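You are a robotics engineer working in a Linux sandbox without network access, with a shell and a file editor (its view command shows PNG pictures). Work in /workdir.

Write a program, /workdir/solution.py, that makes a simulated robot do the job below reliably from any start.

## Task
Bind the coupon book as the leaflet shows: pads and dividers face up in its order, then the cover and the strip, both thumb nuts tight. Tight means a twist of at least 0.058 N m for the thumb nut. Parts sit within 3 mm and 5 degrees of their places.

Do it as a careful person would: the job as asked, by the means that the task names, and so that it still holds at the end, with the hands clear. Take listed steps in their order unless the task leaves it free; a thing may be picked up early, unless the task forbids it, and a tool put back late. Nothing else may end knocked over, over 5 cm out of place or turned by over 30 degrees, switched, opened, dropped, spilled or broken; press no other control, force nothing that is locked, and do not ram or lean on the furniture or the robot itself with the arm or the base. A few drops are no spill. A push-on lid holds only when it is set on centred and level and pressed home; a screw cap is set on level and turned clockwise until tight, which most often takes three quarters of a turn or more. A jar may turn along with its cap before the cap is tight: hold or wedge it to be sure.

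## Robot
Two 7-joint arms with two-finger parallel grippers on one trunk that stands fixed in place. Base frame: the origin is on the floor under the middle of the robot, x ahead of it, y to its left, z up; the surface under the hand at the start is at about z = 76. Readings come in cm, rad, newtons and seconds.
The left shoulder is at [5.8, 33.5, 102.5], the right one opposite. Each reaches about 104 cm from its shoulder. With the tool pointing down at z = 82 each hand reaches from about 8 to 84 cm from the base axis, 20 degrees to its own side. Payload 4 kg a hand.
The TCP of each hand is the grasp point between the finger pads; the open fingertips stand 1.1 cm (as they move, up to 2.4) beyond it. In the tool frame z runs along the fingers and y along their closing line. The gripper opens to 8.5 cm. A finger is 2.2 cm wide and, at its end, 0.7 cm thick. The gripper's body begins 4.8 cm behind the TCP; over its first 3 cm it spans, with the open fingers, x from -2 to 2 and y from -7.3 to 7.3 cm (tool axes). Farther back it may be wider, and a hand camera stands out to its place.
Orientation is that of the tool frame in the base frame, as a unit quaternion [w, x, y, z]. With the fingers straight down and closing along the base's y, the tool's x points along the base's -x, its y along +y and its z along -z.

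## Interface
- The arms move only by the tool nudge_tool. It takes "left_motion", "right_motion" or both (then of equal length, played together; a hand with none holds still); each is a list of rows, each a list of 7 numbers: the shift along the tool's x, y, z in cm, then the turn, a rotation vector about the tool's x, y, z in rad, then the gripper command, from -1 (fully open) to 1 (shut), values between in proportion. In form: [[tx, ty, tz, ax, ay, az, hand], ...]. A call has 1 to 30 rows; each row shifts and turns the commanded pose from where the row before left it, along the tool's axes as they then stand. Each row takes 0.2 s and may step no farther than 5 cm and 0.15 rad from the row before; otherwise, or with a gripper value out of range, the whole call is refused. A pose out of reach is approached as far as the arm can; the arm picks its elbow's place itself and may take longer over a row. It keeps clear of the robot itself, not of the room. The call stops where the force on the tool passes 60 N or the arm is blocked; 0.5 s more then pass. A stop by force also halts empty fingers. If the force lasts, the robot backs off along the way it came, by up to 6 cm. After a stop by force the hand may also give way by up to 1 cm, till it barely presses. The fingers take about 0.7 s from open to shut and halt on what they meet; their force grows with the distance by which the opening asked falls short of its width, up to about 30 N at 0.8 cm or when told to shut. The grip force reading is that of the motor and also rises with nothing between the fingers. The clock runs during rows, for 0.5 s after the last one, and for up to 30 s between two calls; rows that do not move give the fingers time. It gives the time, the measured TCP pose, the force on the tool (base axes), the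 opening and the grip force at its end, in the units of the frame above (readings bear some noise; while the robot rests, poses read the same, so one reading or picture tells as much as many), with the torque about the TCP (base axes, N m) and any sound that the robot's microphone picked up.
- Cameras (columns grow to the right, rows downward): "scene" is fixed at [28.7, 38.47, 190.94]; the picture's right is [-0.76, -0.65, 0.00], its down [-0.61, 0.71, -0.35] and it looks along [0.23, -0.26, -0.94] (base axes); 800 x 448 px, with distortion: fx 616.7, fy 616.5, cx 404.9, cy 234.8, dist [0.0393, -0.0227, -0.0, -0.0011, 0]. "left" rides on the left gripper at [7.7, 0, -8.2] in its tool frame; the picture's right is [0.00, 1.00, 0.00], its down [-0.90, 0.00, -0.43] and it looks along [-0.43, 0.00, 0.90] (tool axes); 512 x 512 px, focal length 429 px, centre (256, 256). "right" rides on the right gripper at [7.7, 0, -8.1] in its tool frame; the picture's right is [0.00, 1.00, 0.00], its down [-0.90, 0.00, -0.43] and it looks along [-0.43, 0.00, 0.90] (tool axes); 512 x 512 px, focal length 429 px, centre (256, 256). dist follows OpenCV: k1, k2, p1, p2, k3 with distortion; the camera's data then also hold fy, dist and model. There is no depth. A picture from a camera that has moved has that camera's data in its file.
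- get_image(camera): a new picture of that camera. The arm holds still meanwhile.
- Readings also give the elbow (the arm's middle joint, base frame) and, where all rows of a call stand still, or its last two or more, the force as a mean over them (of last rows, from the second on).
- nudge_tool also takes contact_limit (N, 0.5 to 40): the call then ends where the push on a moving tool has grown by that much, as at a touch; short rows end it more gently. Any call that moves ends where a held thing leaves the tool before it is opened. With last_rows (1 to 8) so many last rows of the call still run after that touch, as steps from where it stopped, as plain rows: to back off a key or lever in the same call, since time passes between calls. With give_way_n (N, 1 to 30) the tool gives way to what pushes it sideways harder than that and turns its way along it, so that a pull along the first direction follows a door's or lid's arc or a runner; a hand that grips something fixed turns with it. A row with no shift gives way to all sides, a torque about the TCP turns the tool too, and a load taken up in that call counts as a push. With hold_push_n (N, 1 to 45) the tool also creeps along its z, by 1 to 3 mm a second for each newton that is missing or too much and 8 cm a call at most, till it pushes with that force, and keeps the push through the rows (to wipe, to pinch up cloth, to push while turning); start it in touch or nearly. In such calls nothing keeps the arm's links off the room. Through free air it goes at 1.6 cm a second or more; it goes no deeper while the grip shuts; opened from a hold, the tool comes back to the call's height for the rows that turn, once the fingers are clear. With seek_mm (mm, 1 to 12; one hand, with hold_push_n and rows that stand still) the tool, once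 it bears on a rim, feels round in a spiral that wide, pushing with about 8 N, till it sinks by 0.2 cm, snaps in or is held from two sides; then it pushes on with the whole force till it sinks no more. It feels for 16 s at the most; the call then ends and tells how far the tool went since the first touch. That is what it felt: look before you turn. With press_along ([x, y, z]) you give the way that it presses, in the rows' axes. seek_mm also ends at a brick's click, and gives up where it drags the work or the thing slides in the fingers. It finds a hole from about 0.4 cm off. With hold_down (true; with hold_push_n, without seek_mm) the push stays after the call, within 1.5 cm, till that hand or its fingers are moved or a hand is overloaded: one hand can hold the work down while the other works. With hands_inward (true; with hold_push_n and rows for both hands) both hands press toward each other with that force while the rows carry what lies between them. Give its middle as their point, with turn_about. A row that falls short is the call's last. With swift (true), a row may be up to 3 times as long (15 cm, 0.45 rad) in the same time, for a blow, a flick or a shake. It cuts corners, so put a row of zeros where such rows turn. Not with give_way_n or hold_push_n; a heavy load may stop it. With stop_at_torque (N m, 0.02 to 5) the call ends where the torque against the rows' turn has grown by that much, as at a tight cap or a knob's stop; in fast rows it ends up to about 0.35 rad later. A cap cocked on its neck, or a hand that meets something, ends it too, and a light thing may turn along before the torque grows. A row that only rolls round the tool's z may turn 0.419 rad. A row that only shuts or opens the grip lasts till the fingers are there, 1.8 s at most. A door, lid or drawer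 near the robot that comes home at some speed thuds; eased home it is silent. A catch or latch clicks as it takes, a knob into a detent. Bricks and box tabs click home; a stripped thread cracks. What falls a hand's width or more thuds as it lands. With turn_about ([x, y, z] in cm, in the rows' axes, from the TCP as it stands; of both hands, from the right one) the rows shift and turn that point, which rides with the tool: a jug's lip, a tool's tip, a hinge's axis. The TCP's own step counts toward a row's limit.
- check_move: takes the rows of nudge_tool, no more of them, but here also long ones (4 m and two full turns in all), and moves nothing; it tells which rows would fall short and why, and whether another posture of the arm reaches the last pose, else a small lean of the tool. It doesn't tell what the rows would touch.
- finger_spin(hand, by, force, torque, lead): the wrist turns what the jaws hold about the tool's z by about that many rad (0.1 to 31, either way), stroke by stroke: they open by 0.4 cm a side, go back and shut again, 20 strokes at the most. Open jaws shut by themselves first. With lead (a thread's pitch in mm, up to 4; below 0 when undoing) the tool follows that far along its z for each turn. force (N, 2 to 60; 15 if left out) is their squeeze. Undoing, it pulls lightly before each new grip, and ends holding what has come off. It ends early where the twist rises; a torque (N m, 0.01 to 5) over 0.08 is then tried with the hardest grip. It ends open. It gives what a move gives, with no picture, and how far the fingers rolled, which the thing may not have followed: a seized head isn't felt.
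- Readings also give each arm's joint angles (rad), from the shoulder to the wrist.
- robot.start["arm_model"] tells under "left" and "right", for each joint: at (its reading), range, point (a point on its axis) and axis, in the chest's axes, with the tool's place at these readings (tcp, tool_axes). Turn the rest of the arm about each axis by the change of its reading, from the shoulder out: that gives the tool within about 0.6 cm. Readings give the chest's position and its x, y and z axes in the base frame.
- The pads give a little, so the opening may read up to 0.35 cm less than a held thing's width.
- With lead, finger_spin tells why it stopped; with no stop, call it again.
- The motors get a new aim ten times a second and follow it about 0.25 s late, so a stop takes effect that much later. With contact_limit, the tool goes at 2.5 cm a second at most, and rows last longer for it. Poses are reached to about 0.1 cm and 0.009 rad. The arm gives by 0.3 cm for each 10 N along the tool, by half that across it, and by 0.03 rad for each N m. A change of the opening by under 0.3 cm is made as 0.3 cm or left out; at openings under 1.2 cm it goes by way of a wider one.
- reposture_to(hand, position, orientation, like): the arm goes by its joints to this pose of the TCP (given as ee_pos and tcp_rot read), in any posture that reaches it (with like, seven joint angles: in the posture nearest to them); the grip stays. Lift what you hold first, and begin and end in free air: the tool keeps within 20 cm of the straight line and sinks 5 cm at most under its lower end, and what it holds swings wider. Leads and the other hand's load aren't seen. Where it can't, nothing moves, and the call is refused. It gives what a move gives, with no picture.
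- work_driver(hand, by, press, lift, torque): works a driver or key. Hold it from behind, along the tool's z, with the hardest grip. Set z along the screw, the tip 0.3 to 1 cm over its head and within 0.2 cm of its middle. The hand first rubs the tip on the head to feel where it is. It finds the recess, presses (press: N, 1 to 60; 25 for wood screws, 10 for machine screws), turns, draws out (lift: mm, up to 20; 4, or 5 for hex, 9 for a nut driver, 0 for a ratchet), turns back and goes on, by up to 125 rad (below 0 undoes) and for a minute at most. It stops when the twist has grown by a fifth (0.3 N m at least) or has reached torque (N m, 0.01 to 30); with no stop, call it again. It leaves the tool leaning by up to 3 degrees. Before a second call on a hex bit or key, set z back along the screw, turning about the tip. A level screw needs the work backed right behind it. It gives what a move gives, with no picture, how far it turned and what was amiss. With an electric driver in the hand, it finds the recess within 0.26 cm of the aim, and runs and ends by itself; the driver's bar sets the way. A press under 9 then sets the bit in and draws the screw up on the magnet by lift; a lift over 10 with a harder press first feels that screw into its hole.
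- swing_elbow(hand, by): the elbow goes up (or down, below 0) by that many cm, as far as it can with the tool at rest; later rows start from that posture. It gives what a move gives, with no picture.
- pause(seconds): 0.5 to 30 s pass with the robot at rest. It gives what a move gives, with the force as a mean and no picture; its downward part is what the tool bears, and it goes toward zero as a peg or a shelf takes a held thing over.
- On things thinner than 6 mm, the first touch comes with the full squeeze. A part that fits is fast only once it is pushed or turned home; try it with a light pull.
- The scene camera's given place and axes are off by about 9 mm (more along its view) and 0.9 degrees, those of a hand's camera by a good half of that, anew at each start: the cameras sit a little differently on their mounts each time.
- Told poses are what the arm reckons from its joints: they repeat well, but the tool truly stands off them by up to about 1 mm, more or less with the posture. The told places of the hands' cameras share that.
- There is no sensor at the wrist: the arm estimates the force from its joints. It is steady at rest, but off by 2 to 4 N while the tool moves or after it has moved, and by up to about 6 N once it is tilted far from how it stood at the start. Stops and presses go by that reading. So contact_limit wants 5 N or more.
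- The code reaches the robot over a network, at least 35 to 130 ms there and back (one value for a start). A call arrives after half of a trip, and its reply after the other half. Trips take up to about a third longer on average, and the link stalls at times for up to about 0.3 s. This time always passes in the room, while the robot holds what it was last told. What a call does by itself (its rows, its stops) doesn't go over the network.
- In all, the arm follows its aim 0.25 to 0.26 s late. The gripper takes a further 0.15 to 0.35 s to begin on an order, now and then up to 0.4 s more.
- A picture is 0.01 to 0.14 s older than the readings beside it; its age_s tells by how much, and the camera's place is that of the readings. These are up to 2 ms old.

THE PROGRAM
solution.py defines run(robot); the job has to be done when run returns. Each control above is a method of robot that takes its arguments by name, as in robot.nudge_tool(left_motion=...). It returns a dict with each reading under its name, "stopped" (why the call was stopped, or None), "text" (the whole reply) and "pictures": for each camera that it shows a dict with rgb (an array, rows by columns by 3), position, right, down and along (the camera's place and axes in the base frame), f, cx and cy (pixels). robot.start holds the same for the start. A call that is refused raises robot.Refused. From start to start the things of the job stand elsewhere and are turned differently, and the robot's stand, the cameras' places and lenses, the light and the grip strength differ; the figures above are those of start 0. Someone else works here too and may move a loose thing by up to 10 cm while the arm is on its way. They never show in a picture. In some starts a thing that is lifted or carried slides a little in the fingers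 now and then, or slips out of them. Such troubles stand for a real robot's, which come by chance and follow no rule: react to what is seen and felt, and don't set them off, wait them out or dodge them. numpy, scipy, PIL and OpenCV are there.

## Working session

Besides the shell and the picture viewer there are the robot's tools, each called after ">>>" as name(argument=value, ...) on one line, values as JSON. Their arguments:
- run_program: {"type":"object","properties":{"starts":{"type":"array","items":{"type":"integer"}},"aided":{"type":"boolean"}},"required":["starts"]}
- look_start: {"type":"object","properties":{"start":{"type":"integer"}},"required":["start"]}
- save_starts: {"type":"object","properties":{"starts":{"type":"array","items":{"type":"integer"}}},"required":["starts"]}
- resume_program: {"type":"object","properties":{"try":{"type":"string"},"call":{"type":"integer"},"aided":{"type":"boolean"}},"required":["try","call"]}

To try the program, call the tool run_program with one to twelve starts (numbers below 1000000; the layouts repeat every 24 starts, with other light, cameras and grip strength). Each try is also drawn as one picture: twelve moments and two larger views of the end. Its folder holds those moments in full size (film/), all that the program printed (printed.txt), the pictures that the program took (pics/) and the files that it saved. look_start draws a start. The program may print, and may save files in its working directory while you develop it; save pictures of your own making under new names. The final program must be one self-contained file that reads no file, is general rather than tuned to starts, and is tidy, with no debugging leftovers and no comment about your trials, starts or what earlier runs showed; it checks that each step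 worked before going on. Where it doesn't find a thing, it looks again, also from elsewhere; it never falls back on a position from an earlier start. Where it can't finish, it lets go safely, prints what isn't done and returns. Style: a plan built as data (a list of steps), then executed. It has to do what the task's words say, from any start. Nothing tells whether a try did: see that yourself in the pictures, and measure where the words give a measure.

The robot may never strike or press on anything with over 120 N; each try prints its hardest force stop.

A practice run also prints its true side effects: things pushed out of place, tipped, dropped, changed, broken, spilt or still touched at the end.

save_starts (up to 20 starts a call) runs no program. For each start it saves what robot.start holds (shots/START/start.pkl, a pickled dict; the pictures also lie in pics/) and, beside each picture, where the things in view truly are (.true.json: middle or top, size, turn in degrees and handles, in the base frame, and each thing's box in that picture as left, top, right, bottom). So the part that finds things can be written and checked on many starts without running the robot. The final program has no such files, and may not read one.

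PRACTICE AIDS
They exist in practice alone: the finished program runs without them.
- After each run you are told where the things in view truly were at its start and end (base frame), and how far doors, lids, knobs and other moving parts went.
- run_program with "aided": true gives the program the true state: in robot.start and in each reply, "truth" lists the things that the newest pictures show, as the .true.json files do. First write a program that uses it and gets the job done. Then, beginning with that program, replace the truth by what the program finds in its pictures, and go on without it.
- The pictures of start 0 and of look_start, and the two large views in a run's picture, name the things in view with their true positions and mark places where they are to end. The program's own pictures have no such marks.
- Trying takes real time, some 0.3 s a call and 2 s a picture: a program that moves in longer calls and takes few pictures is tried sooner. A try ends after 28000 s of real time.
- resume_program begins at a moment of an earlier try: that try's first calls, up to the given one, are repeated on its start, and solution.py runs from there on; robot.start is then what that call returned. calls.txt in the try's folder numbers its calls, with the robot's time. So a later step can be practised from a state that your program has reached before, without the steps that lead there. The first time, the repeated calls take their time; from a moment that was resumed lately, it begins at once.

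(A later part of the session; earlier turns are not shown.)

>>> run_program(starts=[16,0,19,8,22,9,13,18,5,4,21,17], aided=true)

```text
start 16: the program ran to its end; ended at 221 s after 123 calls; force stops 0; side effects: none; picture: runs/034_start16/film.png
truly, at the start (base frame, cm): blue coupon pad middle [40.0, 23.0, 77.7], turned -90.0 degrees; teal tab divider middle [40.0, 58.4, 77.5], turned -90.0 degrees; green coupon pad middle [48.7, 75.5, 77.7], turned -90.0 degrees; brown tab divider middle [48.7, 5.9, 77.5], turned -90.0 degrees; yellow coupon pad middle [40.0, 6.5, 77.7], turned -90.0 degrees; red tab divider middle [31.3, 74.9, 77.5], turned -90.0 degrees; orange coupon pad middle [31.3, 59.0, 77.7], turned -90.0 degrees; white tab divider middle [48.7, 22.4, 77.5], turned -90.0 degrees; pink coupon pad middle [40.0, 75.5, 77.7], turned -90.0 degrees; floral front cover middle [31.3, 23.0, 77.5], turned -90.0 degrees; binding strip middle [48.7, 59.0, 77.5], turned -90.0 degrees; thumb nut middle [38.9, 44.6, 77.2], turned -71.0 degrees; thumb nut middle [27.1, 39.9, 77.2], turned -32.0 degrees; box lid middle [62.0, 4.0, 85.7], turned -90.0 degrees; back cover middle [44.5, 41.0, 79.3], turned -90.0 degrees; grey work board middle [39.5, 41.0, 76.7], turned -90.0 degrees
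truly, at the end (base frame, cm): blue coupon pad middle [44.6, 41.0, 77.2], turned -90.0 degrees; teal tab divider middle [44.6, 40.3, 77.6], turned -90.0 degrees; green coupon pad middle [44.6, 40.9, 78.0], turned -90.0 degrees; brown tab divider middle [48.7, 5.9, 77.5], turned -90.0 degrees; yellow coupon pad middle [40.0, 6.5, 77.7], turned -90.0 degrees; red tab divider middle [31.3, 74.9, 77.5], turned -90.0 degrees; orange coupon pad middle [31.3, 59.0, 77.7], turned -90.0 degrees; white tab divider middle [48.7, 22.4, 77.5], turned -90.0 degrees; pink coupon pad middle [40.0, 75.5, 77.7], turned -90.0 degrees; floral front cover middle [31.3, 23.0, 77.5], turned -90.0 degrees; binding strip middle [48.7, 59.0, 77.5], turned -90.0 degrees; thumb nut middle [46.4, 37.0, 82.2], turned -72.0 degrees; thumb nut middle [27.1, 39.9, 77.2], turned -32.0 degrees; grey work board middle [39.5, 41.0, 76.7], turned -90.0 degrees; back cover middle [44.6, 41.0, 79.3], turned -90.0 degrees
truly, parts that move: lemon print bag clip lever turns from 0 (shut) to 20 (open) degrees: -0 at the start, -0 to -0 on the way, -0 at the end; top right drawer cabinet drawer slides from 0 (shut) to 315 (open) mm: 0 at the start, 0 to 0 on the way, 0 at the end
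While tightening: the hands can't get at the book together.
While tightening: the hands can't get at the book together.
Not done: tightening.

start 0: the program ran to its end; ended at 238 s after 139 calls; force stops 0; side effects: none; picture: runs/034_start0/film.png
truly, at the start (base frame, cm): blue coupon pad middle [48.1, -8.5, 77.7], turned -135.0 degrees; teal tab divider middle [73.1, 16.5, 77.5], turned -135.0 degrees; green coupon pad middle [91.4, 22.5, 77.7], turned -135.0 degrees; brown tab divider middle [42.1, -26.7, 77.5], turned -135.0 degrees; yellow coupon pad middle [36.4, -20.2, 77.7], turned -135.0 degrees; red tab divider middle [78.6, 34.4, 77.5], turned -135.0 degrees; orange coupon pad middle [67.4, 23.1, 77.7], turned -135.0 degrees; white tab divider middle [53.8, -15.1, 77.5], turned -135.0 degrees; pink coupon pad middle [85.2, 28.6, 77.7], turned -135.0 degrees; floral front cover middle [41.9, -2.3, 77.5], turned -135.0 degrees; binding strip middle [79.7, 10.8, 77.5], turned -135.0 degrees; thumb nut middle [54.2, 0.6, 77.2], turned -37.0 degrees; thumb nut middle [61.2, 6.7, 77.2], turned 180.0 degrees; box lid middle [50.2, -37.5, 85.7], turned -135.0 degrees; gift box middle [50.2, -37.5, 80.8], turned -135.0 degrees; blue card offcut middle [62.9, -30.4, 76.0], turned -73.0 degrees
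truly, at the end (base frame, cm): blue coupon pad middle [64.0, 1.1, 77.2], turned -135.0 degrees; teal tab divider middle [63.6, 0.7, 77.6], turned -135.0 degrees; green coupon pad middle [64.0, 1.1, 78.0], turned -135.0 degrees; brown tab divider middle [42.1, -26.7, 77.5], turned -135.0 degrees; yellow coupon pad middle [36.4, -20.2, 77.7], turned -135.0 degrees; red tab divider middle [78.6, 34.4, 77.5], turned -135.0 degrees; orange coupon pad middle [67.4, 23.1, 77.7], turned -135.0 degrees; white tab divider middle [53.8, -15.1, 77.5], turned -135.0 degrees; pink coupon pad middle [85.2, 28.7, 77.7], turned -135.0 degrees; floral front cover middle [41.9, -2.3, 77.5], turned -135.0 degrees; binding strip middle [79.7, 10.8, 77.5], turned -135.0 degrees; thumb nut middle [54.2, 0.6, 77.2], turned -37.0 degrees; thumb nut middle [68.1, 2.6, 82.2], turned -180.0 degrees; box lid middle [50.2, -37.5, 85.7], turned -135.0 degrees; gift box middle [50.2, -37.5, 80.8], turned -135.0 degrees
truly, parts that move: top right drawer cabinet drawer slides from 0 (shut) to 315 (open) mm: 0 at the start, 0 to 0 on the way, 0 at the end
While laying the green pad on the posts: the green pad has left the fingers.
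While tightening: the hands can't get at the book together.
While tightening: the hands can't get at the book together.
Not done: tightening.

start 19: the program ran to its end; ended at 221 s after 124 calls; force stops 0; side effects: none; picture: runs/034_start19/film.png
truly, at the start (base frame, cm): blue coupon pad middle [51.6, -4.9, 77.7], turned -135.0 degrees; teal tab divider middle [76.6, 20.1, 77.5], turned -135.0 degrees; green coupon pad middle [94.9, 26.0, 77.7], turned -135.0 degrees; brown tab divider middle [45.7, -23.2, 77.5], turned -135.0 degrees; yellow coupon pad middle [40.0, -16.6, 77.7], turned -135.0 degrees; red tab divider middle [82.2, 37.9, 77.5], turned -135.0 degrees; orange coupon pad middle [70.9, 26.7, 77.7], turned -135.0 degrees; white tab divider middle [57.3, -11.5, 77.5], turned -135.0 degrees; pink coupon pad middle [88.7, 32.2, 77.7], turned -135.0 degrees; floral front cover middle [45.5, 1.2, 77.5], turned -135.0 degrees; binding strip middle [83.2, 14.4, 77.5], turned -135.0 degrees; thumb nut middle [60.2, 6.4, 77.2], turned -135.0 degrees; thumb nut middle [52.5, 12.4, 77.2], turned -90.0 degrees; box lid middle [53.7, -33.9, 85.7], turned -135.0 degrees; gift box middle [53.7, -33.9, 80.8], turned -135.0 degrees; grey work board middle [64.0, 8.1, 76.7], turned -135.0 degrees
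truly, at the end (base frame, cm): blue coupon pad middle [67.5, 4.6, 77.2], turned -134.0 degrees; teal tab divider middle [67.1, 4.2, 77.6], turned -134.0 degrees; green coupon pad middle [67.5, 4.5, 78.0], turned -134.0 degrees; brown tab divider middle [45.7, -23.2, 77.5], turned -135.0 degrees; yellow coupon pad middle [40.0, -16.6, 77.7], turned -135.0 degrees; red tab divider middle [82.2, 37.9, 77.5], turned -135.0 degrees; orange coupon pad middle [70.9, 26.7, 77.7], turned -135.0 degrees; white tab divider middle [57.3, -11.5, 77.5], turned -135.0 degrees; pink coupon pad middle [88.7, 32.2, 77.7], turned -135.0 degrees; floral front cover middle [45.5, 1.2, 77.5], turned -135.0 degrees; binding strip middle [83.2, 14.4, 77.5], turned -135.0 degrees; thumb nut middle [71.6, 6.2, 82.2], turned -134.0 degrees; thumb nut middle [52.5, 12.4, 77.2], turned -90.0 degrees; box lid middle [53.7, -33.9, 85.7], turned -135.0 degrees
truly, parts that move: top right drawer cabinet drawer slides from 0 (shut) to 315 (open) mm: 0 at the start, 0 to 0 on the way, 0 at the end
While tightening: the hands can't get at the book together.
While tightening: the hands can't get at the book together.
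Not done: tightening.

start 8: the program ran to its end; ended at 347 s after 171 calls; force stops 0; side effects: none; picture: runs/034_start8/film.png
truly, at the start (base frame, cm): blue coupon pad middle [40.0, 23.0, 77.7], turned -90.0 degrees; teal tab divider middle [40.0, 58.4, 77.5], turned -90.0 degrees; green coupon pad middle [48.7, 75.5, 77.7], turned -90.0 degrees; brown tab divider middle [48.7, 5.9, 77.5], turned -90.0 degrees; yellow coupon pad middle [40.0, 6.5, 77.7], turned -90.0 degrees; red tab divider middle [31.3, 74.9, 77.5], turned -90.0 degrees; orange coupon pad middle [31.3, 59.0, 77.7], turned -90.0 degrees; white tab divider middle [48.7, 22.4, 77.5], turned -90.0 degrees; pink coupon pad middle [40.0, 75.5, 77.7], turned -90.0 degrees; floral front cover middle [31.3, 23.0, 77.5], turned -90.0 degrees; binding strip middle [48.7, 59.0, 77.5], turned -90.0 degrees; thumb nut middle [31.2, 31.9, 77.2], turned -76.0 degrees; thumb nut middle [50.5, 41.9, 77.2], turned 140.0 degrees; box lid middle [62.0, 4.0, 85.7], turned -90.0 degrees; long marker cap middle [62.1, 73.2, 77.5], turned 83.0 degrees; back cover middle [44.5, 41.0, 79.3], turned -90.0 degrees
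truly, at the end (base frame, cm): blue coupon pad middle [44.3, 41.2, 77.2], turned -91.0 degrees; teal tab divider middle [44.3, 40.5, 77.6], turned -90.0 degrees; green coupon pad middle [44.2, 41.2, 78.0], turned -90.0 degrees; brown tab divider middle [39.2, 37.8, 77.5], turned -90.0 degrees; yellow coupon pad middle [40.0, 6.5, 77.7], turned -90.0 degrees; red tab divider middle [31.3, 74.9, 77.5], turned -90.0 degrees; orange coupon pad middle [31.3, 59.0, 77.7], turned -90.0 degrees; white tab divider middle [48.7, 22.4, 77.5], turned -90.0 degrees; pink coupon pad middle [40.0, 75.5, 77.7], turned -90.0 degrees; floral front cover middle [31.3, 23.0, 77.5], turned -90.0 degrees; binding strip middle [48.7, 59.0, 77.5], turned -90.0 degrees; thumb nut middle [31.2, 31.9, 77.2], turned -76.0 degrees; thumb nut middle [50.5, 41.9, 77.2], turned 140.0 degrees; back cover middle [44.3, 41.1, 79.3], turned -90.0 degrees; grey work board middle [39.5, 41.0, 76.7], turned -90.0 degrees; book leaflet middle [62.6, 40.9, 89.3], turned -90.0 degrees
truly, parts that move: top right drawer cabinet drawer slides from 0 (shut) to 315 (open) mm: 0 at the start, 0 to 0 on the way, 0 at the end
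While laying the green pad on the posts: the green pad has left the fingers.
CRASH ^^^^^^^^^^^^^^^^^^^^^^^^^^^^^^^^^^^^^^^^^^^^^
  File "solution.py", line 2292, in dev_call
    if time.time() - T0 > DEV.get("limit", 6600): raise RuntimeError("out of real time")
                                                  ^^^^^^^^^^^^^^^^^^^^^^^^^^^^^^^^^^^^^^
RuntimeError: out of real time

start 22: the program ran to its end; ended at 346 s after 175 calls; force stops 0; side effects: none; picture: runs/034_start22/film.png
truly, at the start (base frame, cm): blue coupon pad middle [45.0, 18.0, 77.7], turned -90.0 degrees; teal tab divider middle [45.0, 53.4, 77.5], turned -90.0 degrees; green coupon pad middle [53.7, 70.5, 77.7], turned -90.0 degrees; brown tab divider middle [53.7, 0.9, 77.5], turned -90.0 degrees; yellow coupon pad middle [45.0, 1.5, 77.7], turned -90.0 degrees; red tab divider middle [36.3, 69.9, 77.5], turned -90.0 degrees; orange coupon pad middle [36.3, 54.0, 77.7], turned -90.0 degrees; white tab divider middle [53.7, 17.4, 77.5], turned -90.0 degrees; pink coupon pad middle [45.0, 70.5, 77.7], turned -90.0 degrees; floral front cover middle [36.3, 18.0, 77.5], turned -90.0 degrees; binding strip middle [53.7, 54.0, 77.5], turned -90.0 degrees; thumb nut middle [44.5, 43.9, 77.2], turned -165.0 degrees; thumb nut middle [33.1, 28.2, 77.2], turned 135.0 degrees; long marker cap middle [67.1, 68.2, 77.5], turned 83.0 degrees; box lid middle [67.0, -1.0, 85.7], turned -90.0 degrees; back cover middle [49.5, 36.0, 79.3], turned -90.0 degrees
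truly, at the end (base frame, cm): blue coupon pad middle [49.4, 36.0, 77.2], turned -89.0 degrees; teal tab divider middle [49.4, 35.4, 77.6], turned -89.0 degrees; green coupon pad middle [49.4, 36.0, 77.9], turned -89.0 degrees; brown tab divider middle [49.4, 35.4, 78.3], turned -89.0 degrees; yellow coupon pad middle [43.9, 38.0, 77.9], turned -83.0 degrees; red tab divider middle [36.3, 69.9, 77.5], turned -90.0 degrees; orange coupon pad middle [36.3, 54.0, 77.7], turned -90.0 degrees; white tab divider middle [53.7, 17.4, 77.5], turned -90.0 degrees; pink coupon pad middle [45.0, 70.5, 77.7], turned -90.0 degrees; floral front cover middle [36.3, 18.0, 77.5], turned -90.0 degrees; binding strip middle [53.7, 54.0, 77.5], turned -90.0 degrees; thumb nut middle [44.5, 43.9, 77.2], turned -165.0 degrees; thumb nut middle [33.1, 28.2, 77.2], turned 135.0 degrees; back cover middle [49.4, 36.0, 79.3], turned -89.0 degrees; grey work board middle [44.5, 36.0, 76.7], turned -90.0 degrees; book leaflet middle [67.6, 35.9, 89.3], turned -90.0 degrees
truly, parts that move: top right drawer cabinet drawer slides from 0 (shut) to 315 (open) mm: 0 at the start, 0 to 0 on the way, 0 at the end
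CRASH ^^^^^^^^^^^^^^^^^^^^^^^^^^^^^^^^^^^^^^^^^^^^^
  File "solution.py", line 2292, in dev_call
    if time.time() - T0 > DEV.get("limit", 6600): raise RuntimeError("out of real time")
                                                  ^^^^^^^^^^^^^^^^^^^^^^^^^^^^^^^^^^^^^^
RuntimeError: out of real time

start 9: the program ran to its end; ended at 346 s after 204 calls; force stops 0; side effects: book white is still touched; picture: runs/034_start9/film.png
truly, at the start (base frame, cm): blue coupon pad middle [40.0, 18.0, 77.7], turned -90.0 degrees; teal tab divider middle [40.0, 53.4, 77.5], turned -90.0 degrees; green coupon pad middle [48.7, 70.5, 77.7], turned -90.0 degrees; brown tab divider middle [48.7, 0.9, 77.5], turned -90.0 degrees; yellow coupon pad middle [40.0, 1.5, 77.7], turned -90.0 degrees; red tab divider middle [31.3, 69.9, 77.5], turned -90.0 degrees; orange coupon pad middle [31.3, 54.0, 77.7], turned -90.0 degrees; white tab divider middle [48.7, 17.4, 77.5], turned -90.0 degrees; pink coupon pad middle [40.0, 70.5, 77.7], turned -90.0 degrees; floral front cover middle [31.3, 18.0, 77.5], turned -90.0 degrees; binding strip middle [48.7, 54.0, 77.5], turned -90.0 degrees; thumb nut middle [36.3, 36.4, 77.2], turned 120.0 degrees; thumb nut middle [36.3, 29.2, 77.2], turned 47.0 degrees; box lid middle [62.0, -1.0, 85.7], turned -90.0 degrees; gift box middle [62.0, -1.0, 80.8], turned -90.0 degrees; blue card offcut middle [66.0, 13.0, 76.0], turned -28.0 degrees
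truly, at the end (base frame, cm): blue coupon pad middle [44.6, 35.9, 77.2], turned -90.0 degrees; teal tab divider middle [44.6, 35.3, 77.6], turned -91.0 degrees; green coupon pad middle [44.6, 35.8, 77.9], turned -91.0 degrees; brown tab divider middle [44.6, 35.3, 78.3], turned -91.0 degrees; yellow coupon pad middle [44.6, 35.9, 78.7], turned -91.0 degrees; red tab divider middle [44.5, 35.3, 79.1], turned -91.0 degrees; orange coupon pad middle [44.6, 35.9, 79.4], turned -91.0 degrees; white tab divider middle [40.5, 34.4, 83.6], turned -87.0 degrees; pink coupon pad middle [40.0, 70.5, 77.7], turned -90.0 degrees; floral front cover middle [31.3, 18.0, 77.5], turned -90.0 degrees; binding strip middle [48.7, 54.0, 77.5], turned -90.0 degrees; thumb nut middle [36.3, 36.0, 77.2], turned 121.0 degrees; thumb nut middle [36.3, 29.2, 77.2], turned 47.0 degrees; grey work board middle [39.5, 36.0, 76.7], turned -90.0 degrees; back cover middle [44.6, 35.9, 79.3], turned -91.0 degrees; book leaflet middle [62.6, 35.9, 89.3], turned -90.0 degrees
truly, parts that move: top right drawer cabinet drawer slides from 0 (shut) to 315 (open) mm: 0 at the start, 0 to 0 on the way, 0 at the end; lemon print bag clip lever turns from 0 (shut) to 20 (open) degrees: -0 at the start, -0 to -0 on the way, -0 at the end
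While laying the orange pad on the posts: the orange pad has left the fingers.
CRASH ^^^^^^^^^^^^^^^^^^^^^^^^^^^^^^^^^^^^^^^^^^^^^
  File "solution.py", line 2292, in dev_call
    if time.time() - T0 > DEV.get("limit", 6600): raise RuntimeError("out of real time")
                                                  ^^^^^^^^^^^^^^^^^^^^^^^^^^^^^^^^^^^^^^
RuntimeError: out of real time

start 13: the program ran to its end; ended at 324 s after 172 calls; force stops 0; side effects: book red is still touched; picture: runs/034_start13/film.png
truly, at the start (base frame, cm): blue coupon pad middle [40.0, 18.0, 77.7], turned -90.0 degrees; teal tab divider middle [40.0, 53.4, 77.5], turned -90.0 degrees; green coupon pad middle [48.7, 70.5, 77.7], turned -90.0 degrees; brown tab divider middle [48.7, 0.9, 77.5], turned -90.0 degrees; yellow coupon pad middle [40.0, 1.5, 77.7], turned -90.0 degrees; red tab divider middle [31.3, 69.9, 77.5], turned -90.0 degrees; orange coupon pad middle [31.3, 54.0, 77.7], turned -90.0 degrees; white tab divider middle [48.7, 17.4, 77.5], turned -90.0 degrees; pink coupon pad middle [40.0, 70.5, 77.7], turned -90.0 degrees; floral front cover middle [31.3, 18.0, 77.5], turned -90.0 degrees; binding strip middle [48.7, 54.0, 77.5], turned -90.0 degrees; thumb nut middle [49.2, 26.9, 77.2], turned 89.0 degrees; box lid middle [62.0, -1.0, 85.7], turned -90.0 degrees; long marker cap middle [62.1, 68.2, 77.5], turned 83.0 degrees; lilac crystal pen middle [65.5, 69.8, 77.4], turned 85.0 degrees; white pencil middle [67.5, 68.7, 77.4], turned 83.0 degrees
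truly, at the end (base frame, cm): blue coupon pad middle [44.5, 36.0, 77.2], turned -90.0 degrees; teal tab divider middle [44.5, 35.4, 77.6], turned -90.0 degrees; green coupon pad middle [44.5, 36.0, 77.9], turned -90.0 degrees; brown tab divider middle [44.5, 35.4, 78.3], turned -90.0 degrees; yellow coupon pad middle [44.4, 36.0, 78.7], turned -90.0 degrees; red tab divider middle [37.4, 37.8, 76.7], turned -88.0 degrees; orange coupon pad middle [31.3, 54.0, 77.7], turned -90.0 degrees; white tab divider middle [48.7, 17.4, 77.5], turned -90.0 degrees; pink coupon pad middle [40.0, 70.5, 77.7], turned -90.0 degrees; floral front cover middle [31.3, 18.0, 77.5], turned -90.0 degrees; binding strip middle [48.7, 54.0, 77.5], turned -90.0 degrees; thumb nut middle [49.2, 26.9, 77.2], turned 89.0 degrees; thumb nut middle [28.7, 30.7, 77.2], turned 137.0 degrees; grey work board middle [39.5, 36.0, 76.7], turned -90.0 degrees; back cover middle [44.5, 36.0, 79.3], turned -90.0 degrees; book leaflet middle [62.6, 35.9, 89.3], turned -90.0 degrees
truly, parts that move: top right drawer cabinet drawer slides from 0 (shut) to 315 (open) mm: 0 at the start, 0 to 0 on the way, 0 at the end; lemon print bag clip lever turns from 0 (shut) to 20 (open) degrees: -0 at the start, -0 to -0 on the way, -0 at the end; embosser lever turns from -22 (shut) to 2 (open) degrees: -22 at the start, -22 to -22 on the way, -22 at the end; grey floral bag clip lever turns from 0 (shut) to 20 (open) degrees: -0 at the start, -0 to -0 on the way, -0 at the end
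CRASH ^^^^^^^^^^^^^^^^^^^^^^^^^^^^^^^^^^^^^^^^^^^^^
  File "solution.py", line 2292, in dev_call
    if time.time() - T0 > DEV.get("limit", 6600): raise RuntimeError("out of real time")
                                                  ^^^^^^^^^^^^^^^^^^^^^^^^^^^^^^^^^^^^^^
RuntimeError: out of real time

start 18: the program ran to its end; ended at 348 s after 180 calls; force stops 0; side effects: book yellow is still touched; picture: runs/034_start18/film.png
truly, at the start (base frame, cm): blue coupon pad middle [45.0, 18.0, 77.7], turned -90.0 degrees; teal tab divider middle [45.0, 53.4, 77.5], turned -90.0 degrees; green coupon pad middle [53.7, 70.5, 77.7], turned -90.0 degrees; brown tab divider middle [53.7, 0.9, 77.5], turned -90.0 degrees; yellow coupon pad middle [45.0, 1.5, 77.7], turned -90.0 degrees; red tab divider middle [36.3, 69.9, 77.5], turned -90.0 degrees; orange coupon pad middle [36.3, 54.0, 77.7], turned -90.0 degrees; white tab divider middle [53.7, 17.4, 77.5], turned -90.0 degrees; pink coupon pad middle [45.0, 70.5, 77.7], turned -90.0 degrees; floral front cover middle [36.3, 18.0, 77.5], turned -90.0 degrees; binding strip middle [53.7, 54.0, 77.5], turned -90.0 degrees; thumb nut middle [32.9, 41.3, 77.2], turned -43.0 degrees; thumb nut middle [41.8, 40.4, 77.2], turned -117.0 degrees; box lid middle [67.0, -1.0, 85.7], turned -90.0 degrees; gift box middle [67.0, -1.0, 80.8], turned -90.0 degrees; grey work board middle [44.5, 36.0, 76.7], turned -90.0 degrees
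truly, at the end (base frame, cm): blue coupon pad middle [49.6, 36.1, 77.2], turned -90.0 degrees; teal tab divider middle [49.5, 35.5, 77.5], turned -90.0 degrees; green coupon pad middle [49.6, 36.0, 77.9], turned -90.0 degrees; brown tab divider middle [49.6, 35.5, 78.3], turned -90.0 degrees; yellow coupon pad middle [49.5, 36.1, 78.7], turned -90.0 degrees; red tab divider middle [44.2, 33.1, 77.2], turned -90.0 degrees; orange coupon pad middle [36.3, 54.0, 77.7], turned -90.0 degrees; white tab divider middle [53.7, 17.4, 77.5], turned -90.0 degrees; pink coupon pad middle [45.0, 70.5, 77.7], turned -90.0 degrees; floral front cover middle [36.3, 18.0, 77.5], turned -90.0 degrees; binding strip middle [53.7, 54.0, 77.5], turned -90.0 degrees; thumb nut middle [32.9, 41.3, 77.2], turned -43.0 degrees; thumb nut middle [41.7, 40.5, 77.2], turned -117.0 degrees; grey work board middle [44.5, 36.0, 76.7], turned -90.0 degrees; back cover middle [49.5, 36.1, 79.3], turned -90.0 degrees; book leaflet middle [67.6, 35.9, 89.3], turned -90.0 degrees
truly, parts that move: lemon print bag clip lever turns from 0 (shut) to 20 (open) degrees: -0 at the start, -0 to -0 on the way, -0 at the end; top right drawer cabinet drawer slides from 0 (shut) to 315 (open) mm: 0 at the start, 0 to 0 on the way, 0 at the end; grey floral bag clip lever turns from 0 (shut) to 20 (open) degrees: -0 at the start, -0 to -0 on the way, -0 at the end
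CRASH ^^^^^^^^^^^^^^^^^^^^^^^^^^^^^^^^^^^^^^^^^^^^^
  File "solution.py", line 2292, in dev_call
    if time.time() - T0 > DEV.get("limit", 6600): raise RuntimeError("out of real time")
                                                  ^^^^^^^^^^^^^^^^^^^^^^^^^^^^^^^^^^^^^^
RuntimeError: out of real time

start 5: the program ran to its end; ended at 242 s after 128 calls; force stops 0; side effects: none; picture: runs/034_start5/film.png
truly, at the start (base frame, cm): blue coupon pad middle [51.6, 2.1, 77.7], turned -135.0 degrees; teal tab divider middle [76.6, 27.2, 77.5], turned -135.0 degrees; green coupon pad middle [94.9, 33.1, 77.7], turned -135.0 degrees; brown tab divider middle [45.7, -16.1, 77.5], turned -135.0 degrees; yellow coupon pad middle [40.0, -9.5, 77.7], turned -135.0 degrees; red tab divider middle [82.2, 45.0, 77.5], turned -135.0 degrees; orange coupon pad middle [70.9, 33.7, 77.7], turned -135.0 degrees; white tab divider middle [57.3, -4.4, 77.5], turned -135.0 degrees; pink coupon pad middle [88.7, 39.3, 77.7], turned -135.0 degrees; floral front cover middle [45.5, 8.3, 77.5], turned -135.0 degrees; binding strip middle [83.2, 21.4, 77.5], turned -135.0 degrees; thumb nut middle [72.9, 9.8, 77.2], turned 157.0 degrees; thumb nut middle [60.7, 13.9, 77.2], turned -152.0 degrees; box lid middle [53.7, -26.9, 85.7], turned -135.0 degrees; gift box middle [53.7, -26.9, 80.8], turned -135.0 degrees; blue card offcut middle [66.4, -19.8, 76.0], turned -73.0 degrees
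truly, at the end (base frame, cm): blue coupon pad middle [67.5, 11.7, 77.2], turned -135.0 degrees; teal tab divider middle [67.0, 11.2, 77.6], turned -134.0 degrees; green coupon pad middle [67.4, 11.7, 78.0], turned -135.0 degrees; brown tab divider middle [46.2, -16.7, 77.5], turned -135.0 degrees; yellow coupon pad middle [40.0, -9.5, 77.7], turned -135.0 degrees; red tab divider middle [82.2, 45.0, 77.5], turned -135.0 degrees; orange coupon pad middle [70.9, 33.7, 77.7], turned -135.0 degrees; white tab divider middle [57.3, -4.4, 77.5], turned -135.0 degrees; pink coupon pad middle [88.7, 39.3, 77.7], turned -135.0 degrees; floral front cover middle [45.5, 8.3, 77.5], turned -135.0 degrees; binding strip middle [83.2, 21.4, 77.5], turned -135.0 degrees; thumb nut middle [72.9, 9.8, 77.2], turned 157.0 degrees; thumb nut middle [60.7, 13.9, 77.2], turned -152.0 degrees
truly, parts that move: top right drawer cabinet drawer slides from 0 (shut) to 315 (open) mm: 0 at the start, 0 to 0 on the way, 0 at the end
While dropping: the fingers missed the brown divider.
While dropping: neither hand can get at the brown divider.
Not done: dropping; laying the brown divider on the posts; dropping; laying the yellow pad on the posts; dropping; laying the red divider on the posts; dropping; laying the orange pad on the posts; dropping; laying the white divider on the posts; dropping; laying the pink pad on the posts; dropping; laying the front cover on the posts; dropping; laying the binding strip on the posts.

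start 4: the program ran to its end; ended at 337 s after 203 calls; force stops 0; side effects: none; picture: runs/034_start4/film.png
truly, at the start (base frame, cm): blue coupon pad middle [48.1, -15.6, 77.7], turned -135.0 degrees; teal tab divider middle [73.1, 9.5, 77.5], turned -135.0 degrees; green coupon pad middle [91.4, 15.4, 77.7], turned -135.0 degrees; brown tab divider middle [42.1, -33.8, 77.5], turned -135.0 degrees; yellow coupon pad middle [36.4, -27.2, 77.7], turned -135.0 degrees; red tab divider middle [78.6, 27.3, 77.5], turned -135.0 degrees; orange coupon pad middle [67.4, 16.1, 77.7], turned -135.0 degrees; white tab divider middle [53.8, -22.1, 77.5], turned -135.0 degrees; pink coupon pad middle [85.2, 21.6, 77.7], turned -135.0 degrees; floral front cover middle [41.9, -9.4, 77.5], turned -135.0 degrees; binding strip middle [79.7, 3.7, 77.5], turned -135.0 degrees; thumb nut middle [57.1, 8.2, 77.2], turned -101.0 degrees; thumb nut middle [68.9, -8.1, 77.2], turned 53.0 degrees; box lid middle [50.2, -44.5, 85.7], turned -135.0 degrees; gift box middle [50.2, -44.5, 80.8], turned -135.0 degrees; grey work board middle [60.5, -2.5, 76.7], turned -135.0 degrees
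truly, at the end (base frame, cm): blue coupon pad middle [64.0, -6.1, 77.2], turned -134.0 degrees; teal tab divider middle [63.6, -6.5, 77.6], turned -134.0 degrees; green coupon pad middle [64.1, -6.1, 77.9], turned -134.0 degrees; brown tab divider middle [63.6, -6.5, 78.3], turned -134.0 degrees; yellow coupon pad middle [64.1, -6.1, 78.7], turned -134.0 degrees; red tab divider middle [63.7, -6.5, 79.1], turned -134.0 degrees; orange coupon pad middle [64.1, -6.1, 79.4], turned -134.0 degrees; white tab divider middle [53.8, -22.1, 77.5], turned -135.0 degrees; pink coupon pad middle [85.2, 21.6, 77.7], turned -135.0 degrees; floral front cover middle [41.9, -9.4, 77.5], turned -135.0 degrees; binding strip middle [79.7, 3.7, 77.5], turned -135.0 degrees; thumb nut middle [57.1, 8.2, 77.2], turned -101.0 degrees; thumb nut middle [68.9, -8.1, 77.2], turned 54.0 degrees; back cover middle [64.1, -6.1, 79.3], turned -134.0 degrees; grey work board middle [60.5, -2.5, 76.7], turned -135.0 degrees; book leaflet middle [76.7, -18.9, 89.3], turned -135.0 degrees
truly, parts that move: embosser lever turns from -22 (shut) to 2 (open) degrees: -22 at the start, -22 to -22 on the way, -22 at the end; lemon print bag clip lever turns from 0 (shut) to 20 (open) degrees: -0 at the start, -0 to -0 on the way, -0 at the end
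CRASH ^^^^^^^^^^^^^^^^^^^^^^^^^^^^^^^^^^^^^^^^^^^^^
  File "solution.py", line 2292, in dev_call
    if time.time() - T0 > DEV.get("limit", 6600): raise RuntimeError("out of real time")
                                                  ^^^^^^^^^^^^^^^^^^^^^^^^^^^^^^^^^^^^^^
RuntimeError: out of real time

start 21: the program ran to its end; ended at 324 s after 177 calls; force stops 0; side effects: none; picture: runs/034_start21/film.png
truly, at the start (base frame, cm): blue coupon pad middle [51.6, -4.9, 77.7], turned -135.0 degrees; teal tab divider middle [76.6, 20.1, 77.5], turned -135.0 degrees; green coupon pad middle [94.9, 26.0, 77.7], turned -135.0 degrees; brown tab divider middle [45.7, -23.2, 77.5], turned -135.0 degrees; yellow coupon pad middle [40.0, -16.6, 77.7], turned -135.0 degrees; red tab divider middle [82.2, 37.9, 77.5], turned -135.0 degrees; orange coupon pad middle [70.9, 26.7, 77.7], turned -135.0 degrees; white tab divider middle [57.3, -11.5, 77.5], turned -135.0 degrees; pink coupon pad middle [88.7, 32.2, 77.7], turned -135.0 degrees; floral front cover middle [45.5, 1.2, 77.5], turned -135.0 degrees; binding strip middle [83.2, 14.4, 77.5], turned -135.0 degrees; thumb nut middle [51.1, 9.3, 77.2], turned -63.0 degrees; thumb nut middle [60.7, 20.9, 77.2], turned -88.0 degrees; box lid middle [53.7, -33.9, 85.7], turned -135.0 degrees; grey work board middle [64.0, 8.1, 76.7], turned -135.0 degrees; gift box middle [53.7, -33.9, 80.8], turned -135.0 degrees
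truly, at the end (base frame, cm): blue coupon pad middle [67.5, 4.6, 77.2], turned -134.0 degrees; teal tab divider middle [67.1, 4.1, 77.6], turned -134.0 degrees; green coupon pad middle [67.5, 4.5, 77.9], turned -134.0 degrees; brown tab divider middle [67.2, 4.2, 78.3], turned -134.0 degrees; yellow coupon pad middle [67.6, 4.6, 78.7], turned -134.0 degrees; red tab divider middle [63.2, 10.1, 76.7], turned -133.0 degrees; orange coupon pad middle [70.9, 26.7, 77.7], turned -135.0 degrees; white tab divider middle [57.4, -11.5, 77.5], turned -135.0 degrees; pink coupon pad middle [88.7, 32.2, 77.7], turned -135.0 degrees; floral front cover middle [45.5, 1.2, 77.5], turned -135.0 degrees; binding strip middle [83.2, 14.4, 77.5], turned -135.0 degrees; thumb nut middle [51.1, 9.3, 77.2], turned -63.0 degrees; thumb nut middle [60.7, 20.9, 77.2], turned -88.0 degrees; grey work board middle [64.0, 8.1, 76.7], turned -135.0 degrees; back cover middle [67.6, 4.6, 79.3], turned -134.0 degrees; book leaflet middle [80.3, -8.3, 89.3], turned -135.0 degrees
truly, parts that move: top right drawer cabinet drawer slides from 0 (shut) to 315 (open) mm: 0 at the start, 0 to 0 on the way, 0 at the end; lemon print bag clip lever turns from 0 (shut) to 20 (open) degrees: -0 at the start, -0 to -0 on the way, -0 at the end; grey floral bag clip lever turns from 0 (shut) to 20 (open) degrees: -0 at the start, -0 to -0 on the way, -0 at the end
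CRASH ^^^^^^^^^^^^^^^^^^^^^^^^^^^^^^^^^^^^^^^^^^^^^
  File "solution.py", line 2292, in dev_call
    if time.time() - T0 > DEV.get("limit", 6600): raise RuntimeError("out of real time")
                                                  ^^^^^^^^^^^^^^^^^^^^^^^^^^^^^^^^^^^^^^
RuntimeError: out of real time

start 17: the program ran to its end; ended at 331 s after 169 calls; force stops 0; side effects: book red is still touched; picture: runs/034_start17/film.png
truly, at the start (base frame, cm): blue coupon pad middle [40.0, 18.0, 77.7], turned -90.0 degrees; teal tab divider middle [40.0, 53.4, 77.5], turned -90.0 degrees; green coupon pad middle [48.7, 70.5, 77.7], turned -90.0 degrees; brown tab divider middle [48.7, 0.9, 77.5], turned -90.0 degrees; yellow coupon pad middle [40.0, 1.5, 77.7], turned -90.0 degrees; red tab divider middle [31.3, 69.9, 77.5], turned -90.0 degrees; orange coupon pad middle [31.3, 54.0, 77.7], turned -90.0 degrees; white tab divider middle [48.7, 17.4, 77.5], turned -90.0 degrees; pink coupon pad middle [40.0, 70.5, 77.7], turned -90.0 degrees; floral front cover middle [31.3, 18.0, 77.5], turned -90.0 degrees; binding strip middle [48.7, 54.0, 77.5], turned -90.0 degrees; thumb nut middle [37.4, 38.1, 77.2], turned 117.0 degrees; thumb nut middle [28.6, 5.7, 77.2], turned -148.0 degrees; box lid middle [62.0, -1.0, 85.7], turned -90.0 degrees; book leaflet middle [62.6, 35.9, 89.3], turned -90.0 degrees; back cover middle [44.5, 36.0, 79.3], turned -90.0 degrees
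truly, at the end (base frame, cm): blue coupon pad middle [44.6, 35.9, 77.2], turned -90.0 degrees; teal tab divider middle [44.6, 35.4, 77.6], turned -89.0 degrees; green coupon pad middle [44.6, 35.9, 77.9], turned -89.0 degrees; brown tab divider middle [44.6, 35.4, 78.3], turned -89.0 degrees; yellow coupon pad middle [44.6, 35.9, 78.7], turned -90.0 degrees; red tab divider middle [40.7, 32.8, 83.7], turned -90.0 degrees; orange coupon pad middle [31.3, 54.0, 77.7], turned -90.0 degrees; white tab divider middle [48.7, 17.4, 77.5], turned -90.0 degrees; pink coupon pad middle [40.0, 70.5, 77.7], turned -90.0 degrees; floral front cover middle [31.3, 18.0, 77.5], turned -90.0 degrees; binding strip middle [48.7, 54.0, 77.5], turned -90.0 degrees; thumb nut middle [37.4, 38.1, 77.2], turned 117.0 degrees; thumb nut middle [28.6, 5.7, 77.2], turned -148.0 degrees; grey work board middle [39.5, 36.0, 76.7], turned -90.0 degrees; back cover middle [44.6, 35.9, 79.3], turned -89.0 degrees; book leaflet middle [62.6, 35.9, 89.3], turned -90.0 degrees
truly, parts that move: top right drawer cabinet drawer slides from 0 (shut) to 315 (open) mm: 0 at the start, 0 to 0 on the way, 0 at the end; lemon print bag clip lever turns from 0 (shut) to 20 (open) degrees: -0 at the start, -0 to -0 on the way, -0 at the end
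While laying the red divider on the posts: the red divider has left the fingers.
CRASH ^^^^^^^^^^^^^^^^^^^^^^^^^^^^^^^^^^^^^^^^^^^^^
  File "solution.py", line 2292, in dev_call
    if time.time() - T0 > DEV.get("limit", 6600): raise RuntimeError("out of real time")
                                                  ^^^^^^^^^^^^^^^^^^^^^^^^^^^^^^^^^^^^^^
RuntimeError: out of real time
```

```bash
cd /workdir; ls; ls runs | tail -15; cat mk.sh; wc -l src/*
```

```text
__pycache__
crop.py
data
dv.py
ed.py
kin.py
lib0.py
mk.sh
mkres.py
mm.py
mont.py
pics
pv.py
runs
sel.py
shots
solution.py
src
start0
t1.py
t2.py
t3.py
tmp
tr.py
vis0.py
033_start5
033_start8
033_start9
034_start0
034_start13
034_start16
034_start17
034_start18
034_start19
034_start21
034_start22
034_start4
034_start5
034_start8
034_start9
#!/bin/sh
# mk.sh [extra]: final build without argument, dev build with one
cd /workdir
if [ -z "$1" ]; then cat src/[a-y]_*.py > solution.py; else cat src/[a-y]_*.py src/z_dev.py "$@" > solution.py; fi
python -m py_compile solution.py && wc -l solution.py
   209 src/a_base.py
   225 src/b_rig.py
   481 src/c_vision.py
   235 src/d_desk.py
   296 src/e_scout.py
   311 src/f_plan.py
   464 src/g_bind.py
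    44 src/y_run.py
   108 src/z_dev.py
  2373 total
```

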